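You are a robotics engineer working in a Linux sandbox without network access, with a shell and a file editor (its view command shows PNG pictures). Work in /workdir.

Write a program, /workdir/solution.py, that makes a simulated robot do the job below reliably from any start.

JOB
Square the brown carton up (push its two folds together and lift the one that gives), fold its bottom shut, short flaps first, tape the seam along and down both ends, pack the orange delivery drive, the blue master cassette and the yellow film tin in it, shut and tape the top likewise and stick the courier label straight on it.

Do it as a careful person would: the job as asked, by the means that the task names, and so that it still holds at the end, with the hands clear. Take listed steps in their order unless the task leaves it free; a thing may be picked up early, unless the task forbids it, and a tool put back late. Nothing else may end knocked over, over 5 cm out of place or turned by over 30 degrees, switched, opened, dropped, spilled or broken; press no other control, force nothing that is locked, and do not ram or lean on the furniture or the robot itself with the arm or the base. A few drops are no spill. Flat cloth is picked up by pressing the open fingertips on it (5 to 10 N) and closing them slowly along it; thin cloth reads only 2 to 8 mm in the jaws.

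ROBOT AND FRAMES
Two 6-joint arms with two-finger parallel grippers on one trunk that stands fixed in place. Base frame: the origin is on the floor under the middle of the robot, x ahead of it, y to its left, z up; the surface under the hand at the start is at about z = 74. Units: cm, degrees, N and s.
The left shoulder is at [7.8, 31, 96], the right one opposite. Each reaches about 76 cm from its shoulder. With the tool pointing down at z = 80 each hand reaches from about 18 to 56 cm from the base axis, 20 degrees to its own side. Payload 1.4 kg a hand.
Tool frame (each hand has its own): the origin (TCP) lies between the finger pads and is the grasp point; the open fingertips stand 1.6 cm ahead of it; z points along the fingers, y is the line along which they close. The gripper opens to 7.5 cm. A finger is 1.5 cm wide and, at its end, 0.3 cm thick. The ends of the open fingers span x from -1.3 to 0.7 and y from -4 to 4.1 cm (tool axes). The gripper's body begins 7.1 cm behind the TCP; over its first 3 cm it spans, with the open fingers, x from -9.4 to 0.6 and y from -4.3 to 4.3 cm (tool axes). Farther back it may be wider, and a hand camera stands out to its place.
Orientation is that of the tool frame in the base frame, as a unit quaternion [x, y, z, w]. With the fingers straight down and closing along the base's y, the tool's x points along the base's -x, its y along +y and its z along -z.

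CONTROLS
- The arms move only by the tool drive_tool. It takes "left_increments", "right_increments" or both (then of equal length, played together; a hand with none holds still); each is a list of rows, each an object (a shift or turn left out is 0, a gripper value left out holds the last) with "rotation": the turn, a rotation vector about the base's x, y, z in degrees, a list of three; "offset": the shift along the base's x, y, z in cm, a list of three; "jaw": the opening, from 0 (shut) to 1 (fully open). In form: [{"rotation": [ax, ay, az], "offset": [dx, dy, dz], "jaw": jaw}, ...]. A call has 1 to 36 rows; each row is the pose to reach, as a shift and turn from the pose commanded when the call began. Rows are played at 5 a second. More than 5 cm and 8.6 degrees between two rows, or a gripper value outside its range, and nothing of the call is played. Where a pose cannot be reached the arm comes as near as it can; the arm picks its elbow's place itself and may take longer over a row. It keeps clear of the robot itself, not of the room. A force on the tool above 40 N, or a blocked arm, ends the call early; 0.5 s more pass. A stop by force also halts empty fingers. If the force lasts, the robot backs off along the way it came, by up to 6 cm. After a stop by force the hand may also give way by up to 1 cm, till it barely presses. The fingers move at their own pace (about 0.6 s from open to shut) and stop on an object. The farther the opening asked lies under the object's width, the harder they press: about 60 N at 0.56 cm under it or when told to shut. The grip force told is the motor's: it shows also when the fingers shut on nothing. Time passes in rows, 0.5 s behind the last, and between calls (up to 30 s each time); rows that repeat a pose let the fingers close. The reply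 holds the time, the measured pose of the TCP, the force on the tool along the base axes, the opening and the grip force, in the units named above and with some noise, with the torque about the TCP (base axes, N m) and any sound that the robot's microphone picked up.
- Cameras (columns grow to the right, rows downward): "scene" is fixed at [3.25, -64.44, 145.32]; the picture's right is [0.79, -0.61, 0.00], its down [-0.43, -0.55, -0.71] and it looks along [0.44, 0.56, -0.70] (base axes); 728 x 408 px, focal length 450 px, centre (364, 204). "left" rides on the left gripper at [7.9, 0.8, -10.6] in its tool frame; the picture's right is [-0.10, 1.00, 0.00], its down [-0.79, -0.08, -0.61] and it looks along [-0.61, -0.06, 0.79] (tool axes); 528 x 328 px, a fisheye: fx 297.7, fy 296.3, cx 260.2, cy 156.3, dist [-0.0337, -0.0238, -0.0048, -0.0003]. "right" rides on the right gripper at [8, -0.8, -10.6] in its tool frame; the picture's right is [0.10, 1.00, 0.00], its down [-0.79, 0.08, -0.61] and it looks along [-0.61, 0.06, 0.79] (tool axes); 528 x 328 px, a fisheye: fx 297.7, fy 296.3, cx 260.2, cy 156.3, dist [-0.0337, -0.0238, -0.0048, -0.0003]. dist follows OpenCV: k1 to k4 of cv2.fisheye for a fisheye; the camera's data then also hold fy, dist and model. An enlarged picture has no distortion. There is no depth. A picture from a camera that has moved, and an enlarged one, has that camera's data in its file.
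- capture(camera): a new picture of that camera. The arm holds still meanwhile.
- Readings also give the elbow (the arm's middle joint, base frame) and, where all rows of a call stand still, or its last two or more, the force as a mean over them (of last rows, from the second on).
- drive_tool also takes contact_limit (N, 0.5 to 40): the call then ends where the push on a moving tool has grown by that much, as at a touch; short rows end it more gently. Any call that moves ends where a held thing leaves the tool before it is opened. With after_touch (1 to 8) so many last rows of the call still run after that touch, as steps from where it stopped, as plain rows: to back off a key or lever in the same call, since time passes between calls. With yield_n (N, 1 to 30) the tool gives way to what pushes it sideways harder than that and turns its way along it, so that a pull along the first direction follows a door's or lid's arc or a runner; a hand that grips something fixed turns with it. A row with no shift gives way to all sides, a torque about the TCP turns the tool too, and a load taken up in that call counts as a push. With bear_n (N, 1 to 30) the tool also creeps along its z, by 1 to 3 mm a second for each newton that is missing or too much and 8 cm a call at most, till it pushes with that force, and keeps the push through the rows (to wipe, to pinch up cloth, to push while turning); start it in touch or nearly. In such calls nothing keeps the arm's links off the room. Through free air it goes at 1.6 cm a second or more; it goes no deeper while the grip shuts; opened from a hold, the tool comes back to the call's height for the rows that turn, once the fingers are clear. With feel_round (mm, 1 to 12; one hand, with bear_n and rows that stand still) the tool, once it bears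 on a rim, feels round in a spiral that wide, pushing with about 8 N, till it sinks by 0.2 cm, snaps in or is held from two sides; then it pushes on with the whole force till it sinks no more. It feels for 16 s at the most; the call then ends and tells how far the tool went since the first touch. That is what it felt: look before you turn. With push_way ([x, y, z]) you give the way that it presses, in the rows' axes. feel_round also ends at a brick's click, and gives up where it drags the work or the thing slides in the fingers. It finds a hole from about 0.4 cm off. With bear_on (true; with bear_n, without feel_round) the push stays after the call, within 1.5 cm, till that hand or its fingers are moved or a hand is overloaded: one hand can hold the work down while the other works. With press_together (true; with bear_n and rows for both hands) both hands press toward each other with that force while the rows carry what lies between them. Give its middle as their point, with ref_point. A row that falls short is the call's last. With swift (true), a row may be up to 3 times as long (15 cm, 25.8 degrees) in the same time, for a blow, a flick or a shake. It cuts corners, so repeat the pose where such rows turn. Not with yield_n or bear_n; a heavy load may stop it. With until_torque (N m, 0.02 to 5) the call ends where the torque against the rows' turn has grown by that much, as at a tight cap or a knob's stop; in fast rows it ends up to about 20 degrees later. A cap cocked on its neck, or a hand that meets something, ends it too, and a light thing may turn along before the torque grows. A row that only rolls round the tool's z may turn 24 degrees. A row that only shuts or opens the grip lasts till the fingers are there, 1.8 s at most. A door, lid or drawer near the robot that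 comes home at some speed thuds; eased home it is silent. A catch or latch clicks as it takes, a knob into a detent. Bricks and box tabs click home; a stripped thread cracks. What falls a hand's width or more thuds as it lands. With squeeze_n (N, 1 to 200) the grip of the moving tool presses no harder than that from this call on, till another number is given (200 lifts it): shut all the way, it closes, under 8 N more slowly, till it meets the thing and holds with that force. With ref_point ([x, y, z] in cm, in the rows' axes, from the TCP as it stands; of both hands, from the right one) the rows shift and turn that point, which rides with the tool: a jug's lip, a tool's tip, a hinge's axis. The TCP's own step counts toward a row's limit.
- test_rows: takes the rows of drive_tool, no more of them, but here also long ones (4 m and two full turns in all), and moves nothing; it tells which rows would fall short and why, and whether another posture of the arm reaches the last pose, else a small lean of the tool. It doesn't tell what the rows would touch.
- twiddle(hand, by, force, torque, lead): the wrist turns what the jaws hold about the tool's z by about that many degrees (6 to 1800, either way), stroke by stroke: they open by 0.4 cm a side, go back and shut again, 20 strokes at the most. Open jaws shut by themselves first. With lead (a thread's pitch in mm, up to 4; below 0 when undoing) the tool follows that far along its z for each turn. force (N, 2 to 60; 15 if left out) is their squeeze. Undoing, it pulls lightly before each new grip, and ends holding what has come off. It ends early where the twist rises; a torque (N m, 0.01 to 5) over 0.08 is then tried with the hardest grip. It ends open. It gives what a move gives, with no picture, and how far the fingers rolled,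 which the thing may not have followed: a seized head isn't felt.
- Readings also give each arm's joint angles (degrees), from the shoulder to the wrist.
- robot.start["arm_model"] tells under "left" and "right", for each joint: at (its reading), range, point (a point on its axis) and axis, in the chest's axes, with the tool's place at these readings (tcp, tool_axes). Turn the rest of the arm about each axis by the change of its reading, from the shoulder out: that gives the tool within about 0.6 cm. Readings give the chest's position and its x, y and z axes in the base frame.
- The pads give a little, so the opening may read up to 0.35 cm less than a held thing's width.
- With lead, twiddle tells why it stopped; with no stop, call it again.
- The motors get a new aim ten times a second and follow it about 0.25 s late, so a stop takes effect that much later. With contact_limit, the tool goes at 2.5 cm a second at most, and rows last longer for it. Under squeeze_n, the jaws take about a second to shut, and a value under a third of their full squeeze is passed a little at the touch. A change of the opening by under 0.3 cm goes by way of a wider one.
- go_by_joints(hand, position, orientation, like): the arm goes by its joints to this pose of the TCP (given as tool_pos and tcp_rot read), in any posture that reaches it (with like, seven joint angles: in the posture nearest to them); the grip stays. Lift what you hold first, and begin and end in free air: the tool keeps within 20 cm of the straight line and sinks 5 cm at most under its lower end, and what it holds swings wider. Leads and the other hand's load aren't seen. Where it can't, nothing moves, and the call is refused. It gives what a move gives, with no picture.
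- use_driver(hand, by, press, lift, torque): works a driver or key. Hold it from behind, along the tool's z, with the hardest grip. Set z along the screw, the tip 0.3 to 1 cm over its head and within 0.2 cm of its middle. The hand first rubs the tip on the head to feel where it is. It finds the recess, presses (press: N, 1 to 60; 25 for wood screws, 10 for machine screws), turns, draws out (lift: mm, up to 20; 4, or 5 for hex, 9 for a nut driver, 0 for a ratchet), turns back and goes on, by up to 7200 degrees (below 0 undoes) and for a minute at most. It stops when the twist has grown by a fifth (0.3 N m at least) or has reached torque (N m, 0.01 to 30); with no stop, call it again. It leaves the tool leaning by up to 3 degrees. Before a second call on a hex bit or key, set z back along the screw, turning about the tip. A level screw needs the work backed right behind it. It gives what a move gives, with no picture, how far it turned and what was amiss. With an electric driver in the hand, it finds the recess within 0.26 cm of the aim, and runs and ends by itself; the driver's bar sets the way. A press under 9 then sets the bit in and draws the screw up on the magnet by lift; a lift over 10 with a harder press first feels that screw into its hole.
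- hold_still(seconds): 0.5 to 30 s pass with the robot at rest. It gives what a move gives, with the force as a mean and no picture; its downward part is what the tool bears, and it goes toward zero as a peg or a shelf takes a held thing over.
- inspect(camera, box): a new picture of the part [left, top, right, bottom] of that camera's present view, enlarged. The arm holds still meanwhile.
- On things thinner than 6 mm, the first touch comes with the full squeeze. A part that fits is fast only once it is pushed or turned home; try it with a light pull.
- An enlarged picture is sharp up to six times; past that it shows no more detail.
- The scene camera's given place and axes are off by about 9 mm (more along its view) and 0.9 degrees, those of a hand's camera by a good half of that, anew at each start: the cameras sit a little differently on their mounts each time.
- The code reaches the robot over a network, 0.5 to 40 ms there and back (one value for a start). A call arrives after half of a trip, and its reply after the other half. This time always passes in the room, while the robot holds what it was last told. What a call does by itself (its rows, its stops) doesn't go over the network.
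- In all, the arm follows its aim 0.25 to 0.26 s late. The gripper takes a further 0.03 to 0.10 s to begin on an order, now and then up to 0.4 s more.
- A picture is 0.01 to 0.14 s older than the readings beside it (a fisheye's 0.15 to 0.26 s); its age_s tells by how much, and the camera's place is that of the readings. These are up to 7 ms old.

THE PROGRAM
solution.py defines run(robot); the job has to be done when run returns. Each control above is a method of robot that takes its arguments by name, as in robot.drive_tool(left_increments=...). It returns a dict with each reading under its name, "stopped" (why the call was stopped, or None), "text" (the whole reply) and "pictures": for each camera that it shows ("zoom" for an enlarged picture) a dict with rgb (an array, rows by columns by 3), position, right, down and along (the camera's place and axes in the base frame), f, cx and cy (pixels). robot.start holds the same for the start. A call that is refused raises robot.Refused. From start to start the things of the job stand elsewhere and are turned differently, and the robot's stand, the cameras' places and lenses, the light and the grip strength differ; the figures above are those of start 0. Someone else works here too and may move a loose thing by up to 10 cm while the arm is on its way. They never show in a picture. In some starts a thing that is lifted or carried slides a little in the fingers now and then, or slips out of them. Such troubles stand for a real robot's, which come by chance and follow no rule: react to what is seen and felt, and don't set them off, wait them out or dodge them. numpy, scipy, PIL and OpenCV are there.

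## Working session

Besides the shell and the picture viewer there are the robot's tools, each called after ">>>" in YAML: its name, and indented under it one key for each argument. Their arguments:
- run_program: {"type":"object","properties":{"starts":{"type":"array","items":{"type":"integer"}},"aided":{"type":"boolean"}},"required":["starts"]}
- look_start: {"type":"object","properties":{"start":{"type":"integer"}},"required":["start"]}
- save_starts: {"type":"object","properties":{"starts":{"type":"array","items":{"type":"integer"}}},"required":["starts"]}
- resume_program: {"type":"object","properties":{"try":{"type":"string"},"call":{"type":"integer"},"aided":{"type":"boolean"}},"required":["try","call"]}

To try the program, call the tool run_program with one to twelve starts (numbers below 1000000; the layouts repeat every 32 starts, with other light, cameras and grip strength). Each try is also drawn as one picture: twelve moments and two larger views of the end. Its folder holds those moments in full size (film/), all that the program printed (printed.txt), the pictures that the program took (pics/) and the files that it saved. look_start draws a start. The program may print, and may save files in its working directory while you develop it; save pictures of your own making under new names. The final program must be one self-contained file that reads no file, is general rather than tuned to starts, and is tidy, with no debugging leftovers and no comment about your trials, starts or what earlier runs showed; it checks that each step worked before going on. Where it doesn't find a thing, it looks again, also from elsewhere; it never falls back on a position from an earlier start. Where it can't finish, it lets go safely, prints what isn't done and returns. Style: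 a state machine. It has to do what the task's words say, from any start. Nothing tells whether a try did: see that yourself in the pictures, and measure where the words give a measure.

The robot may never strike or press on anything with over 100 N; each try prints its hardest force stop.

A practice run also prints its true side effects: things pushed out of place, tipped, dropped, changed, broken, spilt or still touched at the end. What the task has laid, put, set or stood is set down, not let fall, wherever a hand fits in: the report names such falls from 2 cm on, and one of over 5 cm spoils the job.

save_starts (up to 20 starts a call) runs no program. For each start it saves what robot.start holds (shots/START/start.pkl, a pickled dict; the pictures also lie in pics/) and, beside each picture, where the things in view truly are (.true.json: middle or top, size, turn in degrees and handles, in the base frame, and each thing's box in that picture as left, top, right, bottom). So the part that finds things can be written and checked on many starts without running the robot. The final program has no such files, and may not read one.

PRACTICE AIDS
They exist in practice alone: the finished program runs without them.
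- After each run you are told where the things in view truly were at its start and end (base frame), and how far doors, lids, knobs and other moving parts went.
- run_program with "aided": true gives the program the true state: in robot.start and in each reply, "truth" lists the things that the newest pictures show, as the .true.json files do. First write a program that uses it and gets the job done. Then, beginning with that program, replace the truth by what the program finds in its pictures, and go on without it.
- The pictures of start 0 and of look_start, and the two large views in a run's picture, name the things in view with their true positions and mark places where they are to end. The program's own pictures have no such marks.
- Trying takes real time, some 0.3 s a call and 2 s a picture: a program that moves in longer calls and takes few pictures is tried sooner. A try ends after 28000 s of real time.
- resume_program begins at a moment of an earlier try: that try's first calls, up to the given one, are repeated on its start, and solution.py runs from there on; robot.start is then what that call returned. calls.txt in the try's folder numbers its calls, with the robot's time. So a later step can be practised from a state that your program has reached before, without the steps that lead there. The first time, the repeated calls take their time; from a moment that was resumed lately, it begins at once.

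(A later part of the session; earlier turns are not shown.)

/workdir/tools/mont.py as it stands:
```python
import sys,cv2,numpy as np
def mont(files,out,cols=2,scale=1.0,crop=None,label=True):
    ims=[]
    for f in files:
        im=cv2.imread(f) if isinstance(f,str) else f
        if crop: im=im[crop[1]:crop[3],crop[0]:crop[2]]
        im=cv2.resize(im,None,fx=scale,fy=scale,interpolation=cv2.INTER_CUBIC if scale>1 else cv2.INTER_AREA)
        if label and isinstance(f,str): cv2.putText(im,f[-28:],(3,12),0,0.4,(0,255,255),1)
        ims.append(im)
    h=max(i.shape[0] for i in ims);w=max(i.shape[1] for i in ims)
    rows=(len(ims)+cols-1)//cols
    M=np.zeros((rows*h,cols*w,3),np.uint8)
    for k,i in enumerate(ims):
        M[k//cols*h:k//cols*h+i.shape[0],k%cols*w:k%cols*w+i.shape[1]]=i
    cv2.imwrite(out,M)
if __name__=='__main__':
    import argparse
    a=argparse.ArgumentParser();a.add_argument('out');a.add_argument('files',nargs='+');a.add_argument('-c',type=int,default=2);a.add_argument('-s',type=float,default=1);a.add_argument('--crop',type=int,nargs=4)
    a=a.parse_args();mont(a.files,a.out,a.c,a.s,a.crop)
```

```bash
cd /workdir && cat tools/replica.py tools/rrun.py tools/build.py tools/last.sh tools/lib.py
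```

```text
"""My own rough MuJoCo stand-in for the robot, built from measurements. SI inside."""
exec(open('/workdir/tools/lib.py').read())
import mujoco
def S(v): return ' '.join('%.6g'%x for x in np.ravel(v))
def Q(R): return S(Rotation.from_matrix(R).as_quat(scalar_first=True))
def box(c,h,extra=''): return '<geom type="box" pos="%s" size="%s" %s/>'%(S(np.array(c)/100),S(np.array(h)/100),extra)
def cyl(a,b,r,extra='',t='cylinder'): return '<geom type="%s" fromto="%s" size="%g" %s/>'%(t,S(np.r_[a,b]/100),r/100,extra)
LAY=json.load(open('/workdir/tools/layouts.json'))
class Replica:
    class Refused(Exception): pass
    def __init__(s,start,seed=0,err=1.0,**P):
        rng=s.rng=np.random.default_rng(seed*100+start); U=lambda a,b:(a+b)/2+min(err,1)*rng.uniform(-1,1)*(b-a)/2
        s.P=P=dict(dict(mu=U(0.9,1.4),tor=U(0.0005,0.0015),fr=U(0.7,1.6),crease=U(0.85,1.2),mass=0.07,mut=U(0.4,0.55)),**P)
        d,T=load_start(start); lay=LAY[str(start)]; s.T0=T
        s.M={h:ArmModel(d['arm_model'][h],Pose(d['chest position'])) for h in HANDS}
        meshes='';body='';act='';eq='';ex=''
        for sg,nm in((1,'p'),(-1,'n')):
            th=lambda z:0.3+(1.6-z)*0.2
            for k,prof in enumerate(([(0.3,1.6),(-1.0,1.6),(-4.6,-3.7),(0.8,-3.7)],[(0.8,-3.7),(-4.6,-3.7),(-10,-6),(-10,-7.1),(1.0,-7.1)])):
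                meshes+='<mesh name="f%s%d" vertex="%s"/>'%(nm,k,S(np.array([(x,sg*y,z) for x,z in prof for y in(0,th(z))])/100))
        for h in HANDS:
            M=s.M[h]; p=M.points; bit=2 if h=='left' else 4; cc='contype="%d" conaffinity="%d" rgba=".35 .35 .4 1" '%(bit,7-bit); n=lambda t:cc+'name="%s_%s"'%(h,t)
            links=['',cyl(p[1],p[2],3.3,n('upper'),'capsule'),cyl(p[2]+6*unit(np.cross(p[3]-p[2],M.axes[2])),p[3],3.0,n('fore'),'capsule'),
                   cyl(p[3]-3*M.axes[3],p[3]+3*M.axes[3],3.2,n('j4'))+cyl(p[4]-0.5*unit(p[4]-p[5]-((p[4]-p[5])@M.axes[5])*M.axes[5]),p[4]+4.5*unit(p[4]-p[5]-((p[4]-p[5])@M.axes[5])*M.axes[5]),2.9,n('j5')),'','']
            for k in range(6):
                kp,kv,fl=(80,5,0.55) if k<3 else (10,0.9,0.05)
                body+='<body gravcomp="1"><inertial pos="%s" mass="%g" diaginertia=".001 .001 .001"/><joint name="%s%d" pos="%s" axis="%s" armature="%g" damping="%g" frictionloss="%g" range="%s"/>%s'%(S((p[k]+p[min(k+1,5)])/200),1 if k<3 else .4,h,k,S(p[k]/100),S(M.axes[k]),.03 if k<3 else .003,kv,fl*P['fr'],S(np.radians([M.low[k]-2-M.at[k],M.high[k]+2-M.at[k]])),links[k])
                act+='<position name="%s%d" joint="%s%d" kp="%g"/>'%(h,k,h,k,kp)
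            E=Pose(err*rng.normal(0,0.2,3),from_rotvec(err*rng.normal(0,2.0,3))); s.__dict__['E'+h]=E; W=M.tool@E
            body+='<body name="%s_tool" gravcomp="1" pos="%s" quat="%s"><inertial pos="-.04 0 -.1" mass=".4" diaginertia=".001 .001 .001"/>'%(h,S(W.p/100),Q(W.R))+box((-4.4,0,-8.4),(5,4.3,1.3),n('body'))+cyl((-4.4,0,-9),(-4.4,0,-20),2.9,n('motor'))+cyl((-2,0,-12.5),(8,0,-11.6),.5,n('stalk'),'capsule')+box((8.8,.8 if h=='left' else -.8,-11.6),(1.3,1.3,1.3),n('cam')+' euler="0 -.66 0"')
            for sg,nm in((1,'p'),(-1,'n')):
                body+='<body gravcomp="1"><inertial pos="0 0 -.04" mass=".08" diaginertia="1e-4 1e-4 1e-4"/><joint name="%sf%s" type="slide" axis="0 %d 0" range="0 .0375" armature="2" damping="150"/>'%(h,nm,sg)+''.join('<geom type="mesh" mesh="f%s%d" %s priority="1" condim="4" friction="%g %g 0.0001"/>'%(nm,k,n('finger'+nm+str(k)),P['mu'],P['tor']) for k in(0,1))+'</body>'
                act+='<position name="%sf%s" joint="%sf%s" kp="20000" forcerange="-60 60"/>'%(h,nm,h,nm)
            eq+='<joint joint1="%sfp" joint2="%sfn"/>'%(h,h)
            body+='</body>'*7
        c=lay['carton']; Rz=turn(Z,c[2]+90); R=Rz@np.array([Y,Z,X]).T
        den='density="%g" rgba=".8 .55 .3 1" friction="%g"'%(P['mass']/(2*33*22.5*.35e-6),P['mut']); s.cre=[]
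        def hinge(n,ax,l,rg=''):
            Mf=(0.0205*9/16 if 'flap' in n else 0.0028)*l*P['crease']; s.cre.append((n,Mf)); return '<joint name="%s" axis="%s" stiffness="%g" damping="0.01" armature="2e-4" %s/>'%(n,ax,Mf/math.radians(9),rg or 'range="-2.74 %g"'%(1.58 if l==20 else 2.74))
        def wall(n,l):   # wall along local -x from its hinge, outside is -y
            hz=4.8 if l==20 else 4.45; t=box((-l/2,-.175,0),(l/2,.175,hz),den+' name="%s wall"'%n)
            for e,sg in(('top',1),('bottom',-1)):
                f='%s %s flap'%(n,e); t+='<body name="%s" pos="%s">'%(f,S(vec(-l/2,-.175,sg*hz)/100))+hinge(f,'%d 0 0'%-sg,l)+box((0,0,sg*3.32),(l/2-P.get('slot',.3),.175,3.32),den.replace('.55 .3','.62 .35' if sg>0 else '.45 .3')+' name="%s"'%f)+'</body>'
            return t
        body+='<body name="carton" pos="%s" quat="%s"><freejoint name="carton"/>'%(S(vec(c[0],c[1],74.36)/100+R@X*.1),Q(R))+wall('front',20)
        body+='<body>'+hinge('left wall','0 0 -1',18,'range=".035 3.1"')+'<body pos="-.13 0 0" euler="0 0 3.14159265">'+wall('left',13)+'</body><body pos="-.13 0 0">'+hinge('back wall','0 0 1',9)+'<body pos="-.2 0 0" euler="0 0 3.14159265">'+wall('back',20)+'</body></body></body>'
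        body+='<body pos="-.2 0 0">'+hinge('right wall','0 0 -1',9)+wall('right',13)+'</body></body>'
        eq+='<joint joint1="left wall" joint2="right wall" solimp=".999 .9999 .001"/><joint joint1="left wall" joint2="back wall" solimp=".999 .9999 .001"/>'
        s.items=[n for n in T if n.split()[0] in('orange','blue') or 'tin' in n.split()]
        for n in s.items:
            t=T[n]; hh=np.array(t['size'])/2; e='name="%s" mass=".08" rgba=".2 .4 1 1" friction=".5"'%n
            body+='<body name="%s" pos="%s" quat="%s"><freejoint/>'%(n,S(np.array(t['centre'])/100),Q(turn(Z,t['yaw'])))+(cyl((0,0,-hh[2]),(0,0,hh[2]),hh[0],e) if 'tin' in n else box((0,0,0),hh,e))+'</body>'
        g=lay['gun']; e=lambda n,m:'name="gun_%s" mass="%g" rgba="1 .2 .2 1" friction=".5"'%(n,m)
        body+='<body name="red tape gun" pos="%s" quat="%s"><freejoint/>'%(S(vec(g[0],g[1],76.9)/100),Q(turn(Z,g[2])))+box((-9.35,-1.7,0),(6,1,1.6),e('handle',.08))+cyl((3.4,.85,-2.4),(3.4,.85,2.5),5.4,e('roll',.2))+cyl((14.1,-5,-2.5),(14.1,-5,2.5),1.25,e('roller',.02).replace('friction=".5"','friction=".1" priority="2"'))+box((3.5,-1.2,-2.8),(7.5,2.6,.1),e('plate',.05))+box((12,-3.8,-2.8),(2,1.3,.1),e('nose',.01))+box((-5,-1.2,-2.8),(1,2.6,.1),e('heel',.01))+box((12.7,-2.6,0),(.2,.1,2.5),e('blade',.005))+'</body>'
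        f=lay['feeder'];l=lay['leaflet'];tx,ty=lay['table']
        world=box((tx+45,ty+80,72),(45,80,2),'name="table" rgba=".7 .7 .7 1" friction="%g"'%P['mut'])+box((1,0,82),(13,40,2.5),'name="stand" contype="0" conaffinity="7" rgba=".2 .2 .2 1"')
        world+=box((f[0],f[1],77.7),(6,5.9,3.75),'name="feeder" rgba=".2 .2 .2 1" euler="0 0 %g"'%math.radians(f[2]))
        L=Pose((l[0],l[1],87.2),turn(Z,l[2]+90)); world+=box(L@vec(0,0,0),(.2,21,16.2),'name="leaflet" rgba="1 1 .9 1" quat="%s"'%Q(L.R@turn(Y,35)))
        xml='<mujoco><compiler angle="radian"/><option timestep="0.002" integrator="implicitfast" cone="elliptic" impratio="10"><flag multiccd="enable"/></option><default><geom solref=".004 1" solimp=".98 .999 .0005"/><equality solref=".004 1"/></default><asset>%s</asset><worldbody>%s</worldbody><equality>%s</equality><actuator>%s</actuator></mujoco>'%(meshes,world+body,eq,act)
        s.m=m=mujoco.MjModel.from_xml_string(xml); s.d=mujoco.MjData(m)
        s.ci=np.array([m.joint(n).qposadr[0] for n,_ in s.cre])
        s.isflap=np.array(['flap' in n for n,_ in s.cre]); s.rest=np.zeros(len(s.cre))
        for w in('left','back','right'): s.d.joint(w+' wall').qpos=0.035; m.qpos_spring[m.joint(w+' wall').qposadr[0]]=0.035
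        s.qi={h:[m.joint(h+str(k)).qposadr[0] for k in range(6)] for h in HANDS}; s.ai={h:[m.actuator(h+str(k)).id for k in range(6)] for h in HANDS}
        s.cmd={h:s.M[h].tool for h in HANDS}; s.q={h:s.M[h].at.copy() for h in HANDS}; s.jaw={h:1. for h in HANDS}; s.jc=dict(s.jaw)
        for h in HANDS:
            for n in'pn': s.d.joint(h+'f'+n).qpos=.0375
        s.hits={}; s.frames=[]; s.n=0; s.names=[m.geom(i).name for i in range(m.ngeom)]
        s._run(0.1,s.q); s.start=dict(s._reply(),arm_model=d['arm_model'],pictures=d['pictures'])
    def put(s,B,th,flaps={}):
        d=vec(-math.cos(math.radians(th)),math.sin(math.radians(th)),0); s.d.joint('carton').qpos[:]=np.r_[B@(10*X-6.5*d)/100,Rotation.from_matrix(B.R).as_quat(scalar_first=True)]
        for n,a in [(w+' wall',th) for w in('left','back','right')]+list(flaps.items()):
            s.d.joint(n).qpos=math.radians(a); s.m.qpos_spring[s.m.joint(n).qposadr[0]]=math.radians(a); s.rest[[c[0] for c in s.cre].index(n)]=math.radians(a)
        s._run(0.3,{}); s.hits={}
    def _run(s,dt,q1):
        n=max(1,int(round(dt/0.02))); q0=dict(s.q); m,d=s.m,s.d
        for i in range(n):
            for h in HANDS:
                d.ctrl[s.ai[h]]=np.radians(q0[h]+(q1.get(h,q0[h])-q0[h])*(i+1)/n-s.M[h].at)
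                s.jc[h]+=np.clip(s.jaw[h]-(0.1 if s.jaw[h]==0 else 0)-s.jc[h],-.033,.033); d.ctrl[s.ai[h][5]+1:s.ai[h][5]+3]=s.jc[h]*.0375
            for _ in range(5):
                mujoco.mj_step(m,d,2); th=d.qpos[s.ci]; y=math.radians(9); k=9/50
                s.rest=np.maximum(s.rest,0.64*th-0.2); m.qpos_spring[s.ci]=np.where(s.isflap,np.clip(s.rest,th-0.28,th+0.28),np.clip(m.qpos_spring[s.ci],(th-y)/(1+k),(th+y)/(1+k)))
        s.q.update(q1); f=np.zeros(6)
        for i,(a,b) in enumerate(d.contact.geom[:d.ncon]):
            a,b=sorted((s.names[a],s.names[b])); arm=[x for x in(a,b) if x.startswith(('left_','right_'))]; ab=a+'|'+b
            if any('finger' not in x for x in arm) or len(arm)==2 or any(k in ab for k in('leaflet','feeder','stand')) or ('table' not in ab and 'handle' not in ab and ('gun' in ab or a in s.items or b in s.items)):
                mujoco.mj_contactForce(m,d,i,f); key=ab.replace('fingerp','finger').replace('fingern','finger')
                if f[0]>0.05: s.hits[key]=max(s.hits.get(key,0),f[0])
    def _joints(s,h): return np.degrees(s.d.qpos[s.qi[h]])+s.M[h].at
    def _force(s,h):
        q=s._joints(h); P,pts,ax=s.M[h].chain(q); J=np.vstack([np.cross(ax,P.p-pts).T/100,ax.T])
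        return np.linalg.solve(J@J.T+1e-5*np.eye(6),J@s.d.qfrc_constraint[[s.m.joint(h+str(k)).dofadr[0] for k in range(6)]])
    def _reply(s,stopped=None,text=''):
        d=s.d; r={'stopped':stopped,'t':d.time,'pictures':{},'chest position':[0,0,96],'chest axes':np.eye(3).tolist()}
        for h in HANDS:
            q=s._joints(h); P=s.M[h].chain(q)[0]; F=s._force(h)
            r.update({h+'_tool_pos':P.p.tolist(),h+'_tcp_rot':Rotation.from_matrix(P.R).as_quat().tolist(),h+'_force':F[:3].tolist(),h+'_wrist_torque':F[3:].tolist(),h+'_width':200*d.joint(h+'fp').qpos[0],h+'_joint angles':np.insert(q,2,0).tolist()})
        T=[]
        for n,_ in s.cre:
            a=math.degrees(d.joint(n).qpos[0]); T.append(dict(name=n,centre=d.geom(n).xpos*100,pivot=d.joint(n).xanchor*100,now=180-a if n=='back wall' else a))
        R=d.geom('front wall').xmat.reshape(3,3); T.append(dict(name='carton',centre=d.geom('front wall').xpos*100,yaw=heading(-R[:,0])))
        for n in s.items+['red tape gun']:
            R=d.body(n).xmat.reshape(3,3); T.append(dict(name=n,centre=d.body(n).xpos*100,yaw=heading(R[:,0]),tilt=math.degrees(math.acos(min(1,R[2,2]))),R=R.copy(),handles=[d.body(n).xpos*100+R@vec(-9.35,-1.7,0)]))
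        T.append(s.T0['courier label']); r['truth']=T
        if s.hits: text+='\nHIT '+', '.join('%s %.1f'%kv for kv in s.hits.items()); s.hits={}
        r['text']='t: '+text; return r
    def drive_tool(s,left_increments=None,right_increments=None,contact_limit=None,squeeze_n=None,**k):
        rows={h:r for h,r in zip(HANDS,(left_increments,right_increments)) if r}; c0=dict(s.cmd); n=len(next(iter(rows.values()))); text=''
        P={h:[c0[h]]+[Pose(c0[h].p+r['offset'],from_rotvec(r['rotation'])@c0[h].R) for r in rows[h]] for h in rows}
        for h in rows:
            if squeeze_n: s.m.actuator_forcerange[s.ai[h][5]+1:s.ai[h][5]+3,0]=-min(60,squeeze_n)
            for a,b in zip(P[h],P[h][1:]):
                if a.gap(b)[0]>5 or a.gap(b)[1]>8.6 or n>36: raise s.Refused('row too long %s'%(a.gap(b),))
        for i in range(n):
            q={}
            for h in rows:
                q[h],miss=s.M[h].solve(P[h][i+1],2.0); s.cmd[h]=P[h][i+1]; s.jaw[h]=rows[h][i].get('jaw',s.jaw[h])
                if miss>3 and h not in text: text+='\n%s hand out of reach row %d %s'%(h,i,q[h].round())
                if body_gap(s.M[h],q[h])<0 and 'BODY' not in text: text+='\nBODY %s row %d'%(h,i)
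            s._run(max(0.2,max(np.abs(q[h]-s.q[h]).max() for h in q)/90),q)
            for h in rows:
                if np.linalg.norm(s._force(h)[:3])>40:
                    for g in HANDS: s.q[g]=s._joints(g); s.cmd[g]=s.M[g].chain(s.q[g])[0]
                    s._run(0.5,{}); return s._reply('force stop '+h,text)
        s._run(0.5,{}); return s._reply(None,text)
    def hold_still(s,seconds): s._run(seconds,{}); return s._reply()
    def view(s,at,az=-130,el=30,w=360,h=280,span=30):
        at=np.array(at,float); b=turn(Z,az)@turn(Y,-el)@X; r=unit(np.cross(Z,b)); up=np.cross(b,r); eye=at+120*b
        xs,ys=np.meshgrid(np.linspace(-1,1,w),np.linspace(1,-1,h)*h/w); v=(-b+(xs[...,None]*r+ys[...,None]*up)*span/120).reshape(-1,3); v/=np.linalg.norm(v,axis=1)[:,None]
        gid=np.zeros(len(v),np.int32); dist=np.zeros(len(v)); nrm=np.zeros(len(v)*3)
        for i,nm in enumerate(s.names): s.m.geom_group[i]=1 if nm.endswith(('upper','fore','stand')) else 0
        mujoco.mj_multiRay(s.m,s.d,eye/100,v.ravel(),np.array([1,0,0,0,0,0],np.uint8),1,-1,gid,dist,nrm,len(v),10.)
        sh=0.45+0.55*np.abs(nrm.reshape(-1,3)@unit(b+0.6*Z+.4*r)); im=(s.m.geom_rgba[gid,:3]*sh[:,None]*255*(gid>=0)[:,None]).reshape(h,w,3).astype(np.uint8)
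        g=gid.reshape(h,w); im[1:,1:][(g[1:,1:]!=g[:-1,1:])|(g[1:,1:]!=g[1:,:-1])]//=2
        s.frames.append(im[:,:,::-1].copy())
# rrun.py exp.py start[:seed[:err]] ... [-q] [k=v]
import sys; exec(open('/workdir/tools/replica.py').read())
os.chdir('/workdir/tmp'); quiet='-q' in sys.argv; PAR={a.split('=')[0]:float(a.split('=')[1]) for a in sys.argv if '=' in a}
OUT=[]
def log(*a): OUT.append(' '.join(str(x) for x in a))
def snap(s,c,cm=22,az=-150,el=25):
    if not quiet: s._r.view(c,az,el,span=cm*1.2)
RESUME=None; REPLICA=True
exec(compile(open('/workdir/'+sys.argv[1]).read(),sys.argv[1],'exec'))
def one(a):
    OUT.clear(); v=a.split(':'); R=Replica(int(v[0]),int(v[1]) if len(v)>1 else 0,float(v[2]) if len(v)>2 else float(len(v)>1),**PAR)
    s,A=begin(R)
    try: main(s,A)
    except Exception as e:
        import traceback; log('!',traceback.format_exc()[-500:] if not quiet else repr(e))
    if R.frames: mont(R.frames,'/workdir/tmp/a.png',cols=min(4,len(R.frames)))
    return '\n'.join(['== %s %s'%(a,' '.join('%s %.3g'%kv for kv in R.P.items()))]+OUT) if not quiet else a+' '+' ; '.join(l.strip() for l in OUT if l.startswith('!') or 'stopped' in l or ('-h' in sys.argv and 'HIT' in l))
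import multiprocessing as mp
with mp.Pool(2) as p:
    for o in p.imap(one,[a for a in sys.argv[2:] if a[0].isdigit()]): print(o,flush=True)
import sys,glob
# build.py exp/file.py [run call]
src=''.join(open(f).read()+'\n\n' for f in sorted(glob.glob('/workdir/src/*.py')))
res=(int(sys.argv[2]),int(sys.argv[3])) if len(sys.argv)>3 else None
src+='\nREPLICA=False\nRESUME=%r\n'%(res,)+open(sys.argv[1]).read()+'''

def run(robot):
    s, A = begin(robot, RESUME)
    try: main(s, A)
    except Exception:
        import traceback; log(traceback.format_exc())
    finally: s.save()
'''
open('/workdir/solution.py','w').write(src); compile(src,'solution.py','exec')
#!/bin/bash
# last.sh [cols] [scale]: log of the newest run, montage of its pictures
cd /workdir; d=$(ls -d runs/* | tail -1); date +%H:%M; echo $d; cat $d/log.txt
ls $d/my/*.png >/dev/null 2>&1 && python3 tools/mont.py tmp/a.png $d/my/*.png -c ${1:-2} -s ${2:-1}
true
import glob as _g
for _f in sorted(_g.glob('/workdir/src/*.py')): exec(compile(open(_f).read(),_f,'exec'))
import json
def load_start(n):
    d=pickle.load(open(f'/workdir/shots/{n}/start.pkl','rb')); T={}
    for c in ['scene','left','right']:
        for t in json.load(open(f'/workdir/shots/{n}/pics/000_{c}.true.json'))['things']: T[t['name'].replace('brown carton ','').replace('brown ','')]=t
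    return d,T
def rundir(n): return glob.glob('/workdir/runs/%03d_start%d'%n if isinstance(n,tuple) else '/workdir/runs/%03d_*'%n)[0]
def load_rec(n): return {r['n']:r for r in pickle.load(open(rundir(n)+'/rec.pkl','rb'))}
def load_pic(n,k,rec=None):
    r=(rec or load_rec(n))[k]; p=dict(next(iter(r['reply']['pictures'].values())))
    p['rgb']=cv2.imread(glob.glob(rundir(n)+'/my/%03d_*.png'%k)[0])[:,:,::-1].copy(); return p
def truth_of(r): return {t['name'].replace('brown carton ','').replace('brown ',''):t for t in r['reply'].get('truth',[])}
_d,_=load_start(0)
MODEL={h:ArmModel(_d['arm_model'][h],Pose(_d['chest position'])) for h in HANDS}
def ortho(V,frame,xr,yr,ppc,grid=1):
    xs=np.arange(xr[0],xr[1],1/ppc); ys=np.arange(yr[0],yr[1],1/ppc)
    g=np.stack([*np.meshgrid(xs,ys),np.zeros((len(ys),len(xs)))],-1)
    im=V.sample(frame@g)[:,:,::-1].copy(); ov=im.copy()
    if grid:
        for x in range(int(math.ceil(xr[0]/grid))*grid,int(xr[1])+1,grid):
            k=int((x-xr[0])*ppc); cv2.line(ov,(k,0),(k,9999),(0,255,0),1); cv2.putText(im,str(x),(k,10),0,.33,(255,255,0))
        for y in range(int(math.ceil(yr[0]/grid))*grid,int(yr[1])+1,grid):
            k=int((y-yr[0])*ppc); cv2.line(ov,(0,k),(9999,k),(0,255,0),1); cv2.putText(im,str(y),(0,k),0,.33,(255,255,0))
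    return cv2.addWeighted(im,.8,ov,.2,0)
import sys; sys.path.insert(0,'/workdir/tools')
from mont import mont
def tool_of(y,h): return Pose(y[h+'_tool_pos'],Rotation.from_quat(y[h+'_tcp_rot']).as_matrix())
TIP=vec(-.3,0,1.6)
def feas(h,P,seed=None,floor=74.5):
    M=MODEL[h]; q,miss=M.solve(P,4.0)
    if miss>0.5: return None,'ik'
    _,pts,_=M.chain(q)
    balls=[(P@vec(8.7,0,-11.6),2.0),(P@vec(-4.4,0,-14),3.2),(P@vec(-4.4,0,-19),3.5),(pts[3],4.5),(pts[4],4)]+[(P@vec(x,y,-8),.5) for x in(1,-10) for y in(-4.5,4.5)]
    for p,r in balls:
        if p[2]-r<floor: return None,'table'
    if body_gap(M,q)<0: return None,'body'
    return q,''

def body_gap(M,q):
    P,pts,_=M.chain(q); g=[]
    for p,r in ((P@vec(8.7,0,-11.6),4.1),(pts[3],7.3),(pts[4],7.3),(P@vec(-4.4,0,-18),5.5),(P@vec(-4.4,0,-8),6.7)):
        g.append(np.hypot(max(p[0]-14.2,0),max(p[2]-84.5,0))-r); g.append(np.linalg.norm(np.r_[(p-pts[0])[:2],max(0,p[2]-96)])-5-r)
    return min(g)

def ik(h,p,R):
    """vectorised closed form; p (...,3), R (...,3,3) -> joints (...,6), room (deg), W, J4 point"""
    M=MODEL[h]; W=p+R@vec(-4.39,0,-16.62); b=M.points[0]; d=W-b
    q1=np.arctan2(d[...,1],d[...,0]); f=np.stack([np.cos(q1),np.sin(q1),0*q1],-1); l=np.stack([-np.sin(q1),np.cos(q1),0*q1],-1)
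    z=R[...,2]; dot=lambda a,b:(a*b).sum(-1)
    q5=np.arcsin(np.clip(-dot(z,l),-1,1)); pit=np.arctan2(-z[...,2],dot(z,f)); e=f*np.cos(pit)[...,None]-Z*np.sin(pit)[...,None]
    x0=-f*np.sin(pit)[...,None]-Z*np.cos(pit)[...,None]; q6=np.arctan2(dot(np.cross(x0,R[...,0]),z),dot(x0,R[...,0]))
    J4=W-7.4*e; r=dot(J4-b,f)-2.0; hh=J4[...,2]-95.99; a,c=26.4,math.hypot(24.5,6); D=np.hypot(r,hh)
    cs=(D*D-a*a-c*c)/(2*a*c); bend=np.arccos(np.clip(cs,-1,1)); q2=np.arctan2(r,hh)-np.arctan2(c*np.sin(bend),a+c*np.cos(bend)); q3=bend+math.atan2(6,24.5)
    q=np.degrees(np.stack([q1,q2,q3,pit-q2-q3+math.pi/2,q5+math.pi/2,q6],-1))
    rooms=np.minimum(q-M.low,M.high-q); rooms[...,2]=np.minimum(rooms[...,2],(a+c-0.5-D)*5)
    return q,rooms,W,J4
def room(h,P):
    q,rooms,W,J4=ik(h,P.p,P.R); b=MODEL[h].points[0]; g=[]
    for p,r in ((P@vec(8.7,0,-11.6),4.1),(J4,7.3),(W,7.3),(P@vec(-4.4,0,-8),6.7)):
        g.append(np.hypot(max(p[0]-14.2,0),max(p[2]-84.5,0))-r); g.append(np.linalg.norm(np.r_[(p-b)[:2],max(0,p[2]-96)])-5-r)
    v=list(rooms)+[5*min(g)]; k=int(np.argmin(v)); return v[k],'123456B'[k]
def ikf(h,p,R,loads):
    """closed-form joints plus commanded joints under loads [(force,point offset from p)]; rooms of both"""
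    M=MODEL[h]; q,rooms,W,J4=ik(h,p,R); a=np.radians(q); f=np.stack([np.cos(a[...,0]),np.sin(a[...,0]),0*a[...,0]],-1); l=np.cross(Z,f)
    S=M.points[0]*vec(1,1,0)+96*Z+2*f; E=S+26.4*(f*np.sin(a[...,1:2])+Z*np.cos(a[...,1:2])); e=(W-J4)/7.4
    ax=[Z+0*f,l,l,l,np.cross(l,e),R[...,2]+0*f]; pt=[S-2*f,S,E,J4,W,W]
    dq=np.stack([sum((np.cross(ax[k],p+o-pt[k])*F).sum(-1) for F,o in loads) for k in range(6)],-1)/M.STIFFNESS
    return q,np.minimum(rooms,np.minimum(q+dq-M.low,M.high-q-dq)),W,dq
def truth_upto(rec,k):
    T={}
    for n in sorted(rec):
        if n<=k: T.update(truth_of(rec[n]))
    return T
def draw(s,parts,txt=''):
    V=s.view; im=V.rgb[:,:,::-1].copy(); m,_=silhouette(V,parts,s.camera(s.shift)); im[V.seen==0]//=2
    cv2.drawContours(im,cv2.findContours(m,cv2.RETR_LIST,cv2.CHAIN_APPROX_NONE)[0],-1,(0,255,0),1); cv2.putText(im,txt,(2,12),0,.45,(0,255,255)); return im
```

View /workdir/start0/pics/000_scene.png

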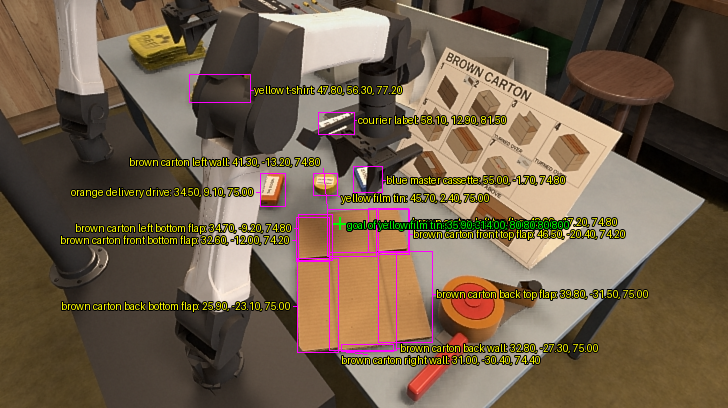

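```bash
cd /workdir && cat tools/plan.py && cat tools/layouts.json | tr -d ' \n' | cut -c1-2500 && echo && cat tmp/tp.py && cat tmp/cal2.py && python3 tools/plan.py && ls tmp/*.png
```

```text
exec(open('/workdir/tools/lib.py').read())
LAY=json.load(open('/workdir/tools/layouts.json'))
K=4.2
def px(p): return (int((38-p[1])*K),int((92-p[0])*K))
def rect(im,c,yaw,l,w,col,t=1):
    R=turn(Z,yaw); cv2.polylines(im,[np.array([px(vec(c[0],c[1],0)+R@vec(a*l/2,b*w/2,0)) for a,b in((1,1),(1,-1),(-1,-1),(-1,1))])],True,col,t)
def base(n):
    d,T=load_start(n); lay=LAY[str(n)]; im=np.full((int(80*K),int(108*K),3),255,np.uint8)
    for x in range(20,91,10): cv2.line(im,px((x,38)),px((x,-70)),(230,230,230)); cv2.putText(im,str(x),px((x,37)),0,.3,(0,0,0))
    for y in range(-60,31,10): cv2.line(im,px((92,y)),px((10,y)),(230,230,230)); cv2.putText(im,str(y),px((13,y+2)),0,.3,(0,0,0))
    tx,ty=lay['table']; cv2.polylines(im,[np.array([px((tx,40)),px((tx,ty)),px((95,ty))])],False,(90,90,90),1)
    c=lay['carton']; rect(im,vec(*c[:2],0)+turn(Z,c[2])@X*6.5,c[2],33.3,22.9,(30,100,170),2)
    f=lay['feeder']; rect(im,f,f[2],12,11.8,(0,0,0),2); l=lay['leaflet']; rect(im,l,0,19,42,(150,200,200),1)
    g=lay['gun']; G=Pose((g[0],g[1],0),turn(Z,g[2])); rect(im,G@vec(-9.35,-1.7,0),g[2],12,2,(0,0,255),2); cv2.circle(im,px(G@vec(3.4,.85,0)),int(5.4*K),(0,0,255),2); cv2.circle(im,px(G@vec(14.1,-5,0)),5,(0,0,255),2)
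    for nm,col in(('orange delivery drive',(0,140,255)),('blue master cassette',(255,60,0)),('yellow film tin',(0,200,200)),('courier label',(200,0,200))):
        if nm in T:
            t=T[nm]
            if 'tin' in nm: cv2.circle(im,px(t['centre']),int(2.8*K),col,2)
            else: rect(im,t['centre'],t['yaw'],t['size'][0],t['size'][1],col,2)
    cv2.putText(im,str(n),(40,20),0,.6,(0,0,0),2); cv2.rectangle(im,(0,0),im.shape[1::-1],(0,0,0)); return im
if __name__=='__main__': mont([base(n) for n in range(12)],'/workdir/tmp/a.png',cols=4)
{"0":{"carton":[39.50010266294887,-16.163159914622227,-121.0],"feeder":[61.37540230041636,12.497831166763014,-97.0],"table":[21,-54],"leaflet":[70.7,-20,-90],"gun":[41.6,-41.85,3]},"1":{"carton":[37.992354272097984,-11.944794428244233,-103.0],"feeder":[61.37540230041636,11.197831166763013,-97.0],"table":[22,-54],"leaflet":[70.7,-20,-90],"gun":[45.6,-39.85,3]},"2":{"carton":[39.368693836893556,-20.98814875769838,-83.0],"feeder":[60.73936970537729,8.829669684742598,-79.0],"table":[21,-66],"leaflet":[71.7,-25,-90],"gun":[42.6,-57.85,3]},"3":{"carton":[37.67699196054675,-13.760980454275854,-84.0],"feeder":[62.00197589671079,20.398342255478905,-76.0],"table":[27,-59],"leaflet":[76.7,-24,-90],"gun":[47.6,-44.85,3]},"4":{"carton":[45.98976901109126,-0.9070228102746737,-86.0],"feeder":[71.59798972916302,21.615168339118252,-88.0],"table":[34,-48],"leaflet":[84.7,-16,-90],"gun":[55.6,-38.85,3]},"5":{"carton":[52.094244045969205,-6.419811016220364,-93.0],"feeder":[64.8676128742199,22.497308815549587,-57.0],"table":[28,-50],"leaflet":[77.7,-19,-90],"gun":[48.1,-37,1]},"6":{"carton":[47.08401773198533,-2.8339458804598356,-85.0],"feeder":[65.36602035278725,25.353375215596046,-116.0],"table":[28,-43],"leaflet":[76.7,-8,-90],"gun":[50.1,-31.9,6]},"7":{"carton":[38.52283417048019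,-2.7986022194185116,-79.0],"feeder":[62.591961365857415,22.430196363355613,-86.0],"table":[26,-46],"leaflet":[76.7,-11,-90],"gun":[48.7,-35.6,4]},"8":{"carton":[50.76612038450025,-12.14107073965495,-113.0],"feeder":[79.53766601639305,13.710587275985397,-113.0],"table":[38,-55],"leaflet":[87.7,-22,-90],"gun":[58.6,-42.85,3]},"9":{"carton":[49.197441473480204,-4.346577886150504,-92.0],"feeder":[64.53549718315607,19.38598957640176,-53.0],"table":[30,-52],"leaflet":[78.7,-19,-90],"gun":[48.6,-39.85,3]},"10":{"carton":[42.54670900730082,-16.06351539803219,-70.0],"feeder":[59.397989729163015,7.4848316608817465,-92.0],"table":[27,-55],"leaflet":[74.7,-26,-90],"gun":[45.9,-45,0]},"11":{"carton":[41.55688847041409,-15.387039989430587,-105.0],"feeder":[65.32794666229262,15.121199111965579,-50.0],"table":[29,-54],"leaflet":[78.7,-20,-90],"gun":[50.6,-41.85,3]}}

exec(open('/workdir/tools/lib.py').read())
V=View.of(_d['pictures']['scene'],(1,1)); print(V.on_level([(78,266),(108,262),(60,288)],84.5))
ROLLER=vec(14.1,-5,0); hold=Pose((-6.3,-1.7,0.0),turn(Y,-30)@turn(Z,180)@DOWN); pt=hold.inv()@ROLLER
class R: start=_d
A=Arms(R); A.load['right']=(4.7,hold.inv()@vec(1.5,0,0)); M=A.model['right']
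def test(c,hd,top):
    d=-turn(Z,hd)@X; out=[]
    for n,u,z,a,f in(('s',-14.5,-4.6,5,(0,0)),('S',-11.6,-4.6,5,(4,0)),('T',-11.6,0,5,(4,0)),('t',-9,1.3,8,(0,-7)),('m',0,1.3,25,(0,-6)),('n',9,1.3,45,(0,-6)),('o',13,1.3,52,(0,0)),('E',11.6,-1,54,(-4,-1)),('F',11.6,-5.5,54,(-4,-1)),('c',11.9,-5.5,33,(-4,0)),('a',16,-4,33,(0,0))):
        ca,sa=math.cos(math.radians(a)),math.sin(math.radians(a)); gx=-Z*ca-d*sa; gy=-d*ca+Z*sa
        P=placing(ROLLER,vec(*c,top)+u*d+z*Z,np.array([gx,gy,np.cross(gx,gy)]).T)@hold; q=M.posture(P); _,pts,ax=M.chain(q)
        q2=q+(np.cross(ax,P@pt-pts)@(f[0]*d+f[1]*Z)+np.cross(ax,P@A.load['right'][1]-pts)@(4.7*Z))/M.STIFFNESS
        for x in(q,q2):
            r=np.minimum(x-M.low,M.high-x)-3; r[2]=min(r[2],x[2]-32); out+=[(r.min(),n+str(r.argmin()+1)),(5*body_gap(M,x),n+'B')]
        heel=M.chain(q2)[0]@np.array([(-10,y,z) for y in(-4.5,4.5) for z in(-6,-10)]); hd_=P@hold.inv()@vec(-15.4,-1.7,0)
        out.append((5*(min(np.hypot(np.maximum(heel[:,0]-14.2,0),np.maximum(heel[:,2]-84.5,0)))-2.5),n+'H'))
        out.append((5*(min(np.linalg.norm(p[:2]-(2,0))-r for p,r in[(hd_,2),(pts[3],7),(pts[4],7)]+[(x,2.5) for x in heel])-4),n+'P'))
    return min(out)
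for top in (90.4,84.1):
  for x in(40,43,46,50,54):
    print(top,x,' | '.join(' '.join('%3d%s'%test((x,y),hd,top) for hd in(-10,-20,-30,-40)) for y in(-22,-15,-8,-1)))
exec(open('/workdir/tools/lib.py').read())
def fingers(w):
    secs=[(1.6,0.3,.17,-0.7),(0.9,0.5,.28,-1.4),(-2,0.6,.8,-3.2),(-5,0.65,2.05,-5.1),(-6.3,0.65,2.25,-6.1)]; out=[]
    for sg in(1,-1):
        pts=[np.array([(x1,sg*(w/2+y),z),(x0,sg*w/2,z),(x1,sg*(w/2+0.4*y),z)]) for z,x1,y,x0 in secs]
        out+=[np.vstack(pts[:3]),np.vstack(pts[2:])]
    return out
D={}; ims=[]
for st in (1,3,4):
    d,T=load_start(st); rec=load_rec((38,st)); mount={}
    for h in HANDS:
        V=View.of(d['pictures'][h],(.35,.2)); V.pose=tool_of(d,h).inv()@V.pose; V.seen[int(V.project(vec(.6,0,-5.8))[1]):]=0
        s=Sighting(V,2*ramp(V.smooth.max(-1),120,60)-1); refine([s],lambda v:fingers(7.5),[0],vec(0),vec(1),(25,18,14,10,7,5,4,3)); mount[h]=s.camera(s.shift)
    B,th=true_box(T); S=[]; last=None
    for k,r in rec.items():
        if 'left_tool_pos' in r['reply']: last=r['reply']
        if r['name']=='capture' and r['args']['camera']!='scene':
            h=r['args']['camera']; V=View.of(load_pic((38,st),k,rec),(1.5,5)); tool=tool_of(last,h); V.pose=tool@mount[h]
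            m,_=silhouette(V,[tool@p for p in fingers(7.5)]); V.seen[cv2.dilate(m,np.ones((9,9),np.uint8))>0]=0; V.seen[235:]=0
            parts=Carton(B,th).parts(); col=V.colour('card'); best=None
            s=Sighting(V,col)
            for step in (4,2,1):
                for it in range(6):
                    c=[s.shift+np.r_[0,0,0,e*step] for e in np.vstack([0*X,np.eye(3),-np.eye(3)])]
                    s.shift=max(c,key=lambda x:(silhouette(V,parts,s.camera(x))[0]*col).sum())
            sh=s.shift; P=s.camera(sh); F=V.facing(V.pose@(P.inv()@B.p),24,220); s=Sighting(F,F.colour('card')); s.shift=sh
            _,ag=refine([s],lambda v:parts,[0],vec(0),vec(1),(25,18,14,10,7,5,4,3,3))
            cn=np.vstack(parts); m0=s.misses(cn,s.shift); J=np.array([s.misses(cn,s.shift+e)-m0 for e in .01*np.eye(6)])/.01; w=s.weights/(1+m0**2)**2
            S.append(dict(h=h,q=np.array(last[h+'_joint angles'])[ArmModel.USED],tool=tool,cam=V.pose,shift=s.shift,info=J*w@J.T/w.sum(),ag=ag,F=F,sight=s,parts=parts))
            if st==3: ims.append(draw(s,parts,'%.2f'%ag))
    D[st]=(S,{h:ArmModel(d['arm_model'][h],Pose(d['chest position'],np.array(d['chest axes']).T)) for h in HANDS},mount)
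pickle.dump(D,open('tmp/cal2.pkl','wb')); mont(ims,'tmp/a.png',cols=8,scale=.5)
tmp/a.png
tmp/b.png
```

View /workdir/tmp/a.png

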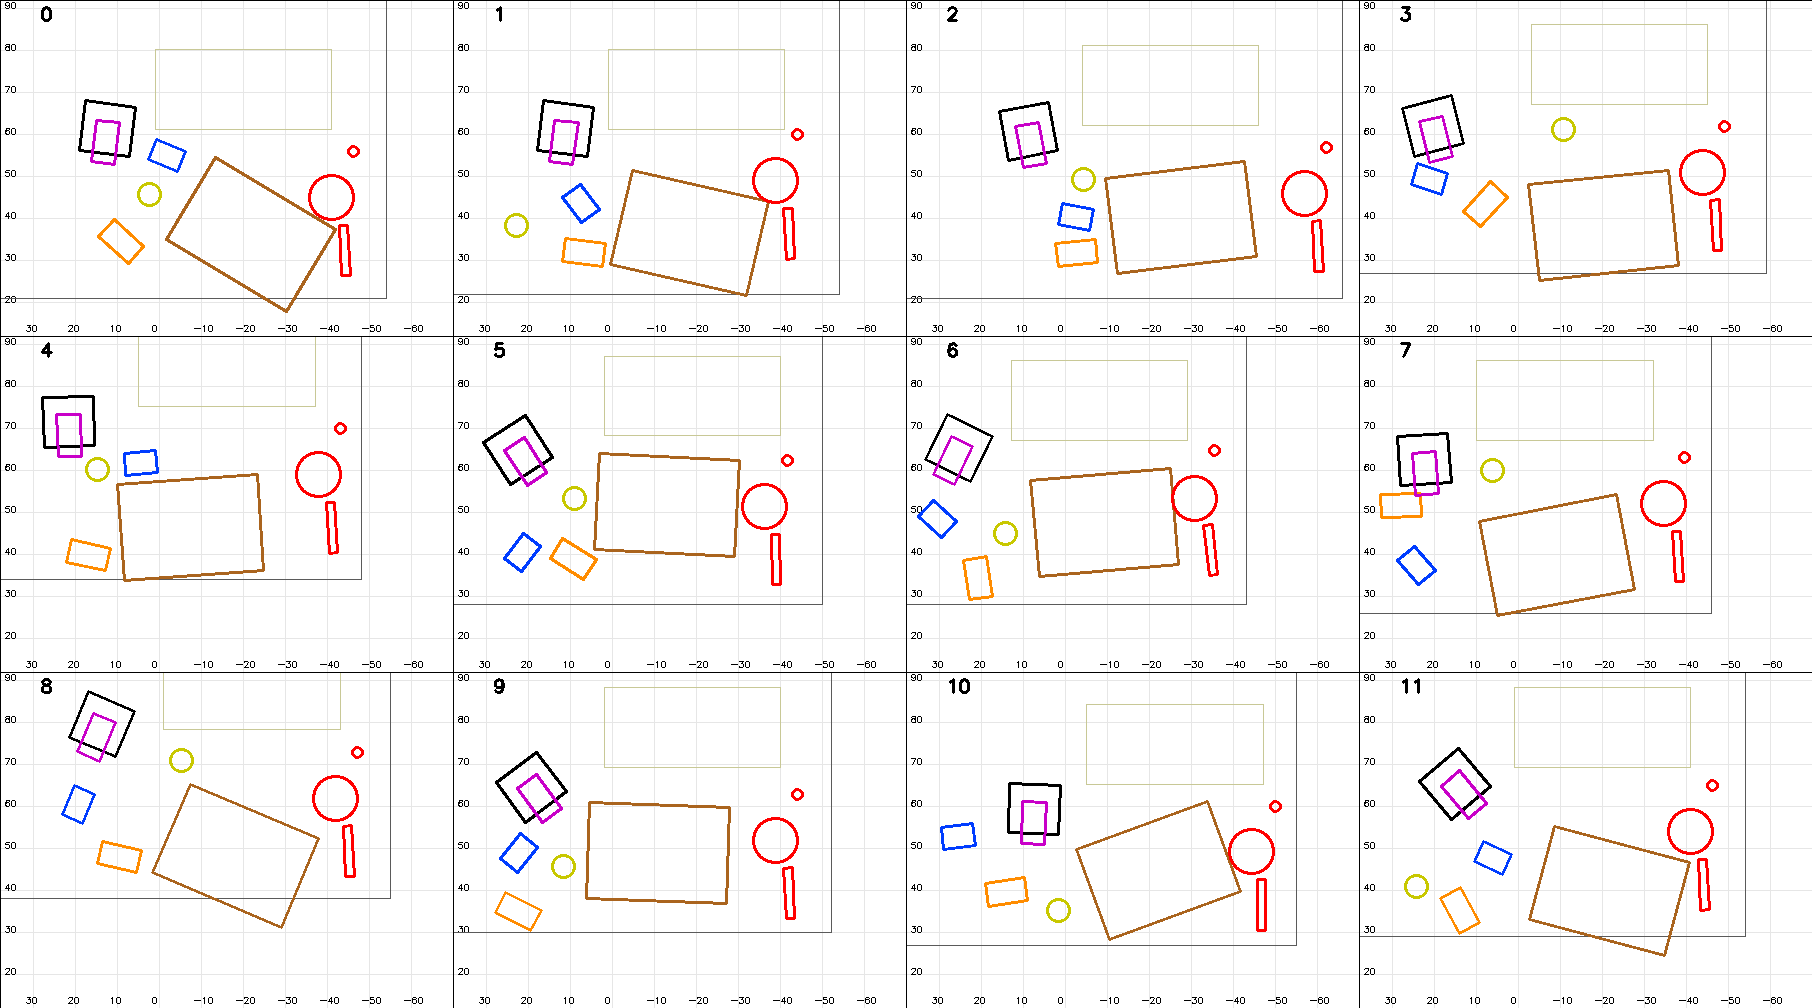

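```bash
cd /workdir && sed -i 's/p\[:2\]-(2,0)/p[:2]-(-6,2)/' tmp/tp.py && python3 tmp/tp.py
```

```text
[[-6.28  2.09 84.5 ]
 [-2.03 -0.12 84.5 ]
 [-9.72 -0.88 84.5 ]]
90.4 40 -33o4 -13T4   2FB   6oP | -19T4   8T4  -2oP  -5oP |   2T4  -5oP -15oP  -2oP |  -3oP -19oP -10oP   3oP
90.4 43 -29T4 -19T4   4T4  21T4 | -16T4   1T4  11oP  11oP | -13s3   8oP   0oP  10oP | -13s3  -3oP   2oP  14oP
90.4 46 -25T4 -15T4  -7T3  18T4 | -13s3 -13s3  12T3  26F5 | -13s3 -13s3  16oP  22oP | -13s3 -13s3  13T3  23F5
90.4 50 -21T4 -13s3 -13s3  -1T3 | -13s3 -13s3 -13s3  13T3 | -13s3 -13s3 -13s3  15T3 | -13s3 -13s3 -13s3  11T3
90.4 54 -17T4 -13s3 -13s3 -13s3 | -13s3 -13s3 -13s3 -13s3 | -13s3 -13s3 -13s3 -13s3 | -14s3 -13s3 -13s3 -13s3
84.1 40 -23FB -12FB  -2FB   6oP | -18FB   3FB  -2oP  -5oP |   0FB  -5oP -15oP  -2oP |  -3oP -19oP -10oP   3oP
84.1 43 -27F2 -21FB  -1FB  14F3 | -24FB  -2FB  11oP  11oP |  -3FB   8oP   0oP  10oP |   9oP  -3oP   2oP  14oP
84.1 46 -29F2 -25FB  -3FB  13F3 | -25FB  -3FB  13F3  22FB | -13s3  13F3  16oP  22FB | -13s3  12oP  14oP  22FB
84.1 50 -26FB -23FB  -1s3  15F3 | -22FB -13s3  14F3  30F3 | -13s3 -13s3  20s3  30F5 | -13s3 -13s3  16T3  28F5
84.1 54 -20FB -15FB -13s3   1s3 | -13s3 -13s3 -13s3  16s3 | -13s3 -13s3 -13s3  18T3 | -13s3 -13s3 -13s3  13T3
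```

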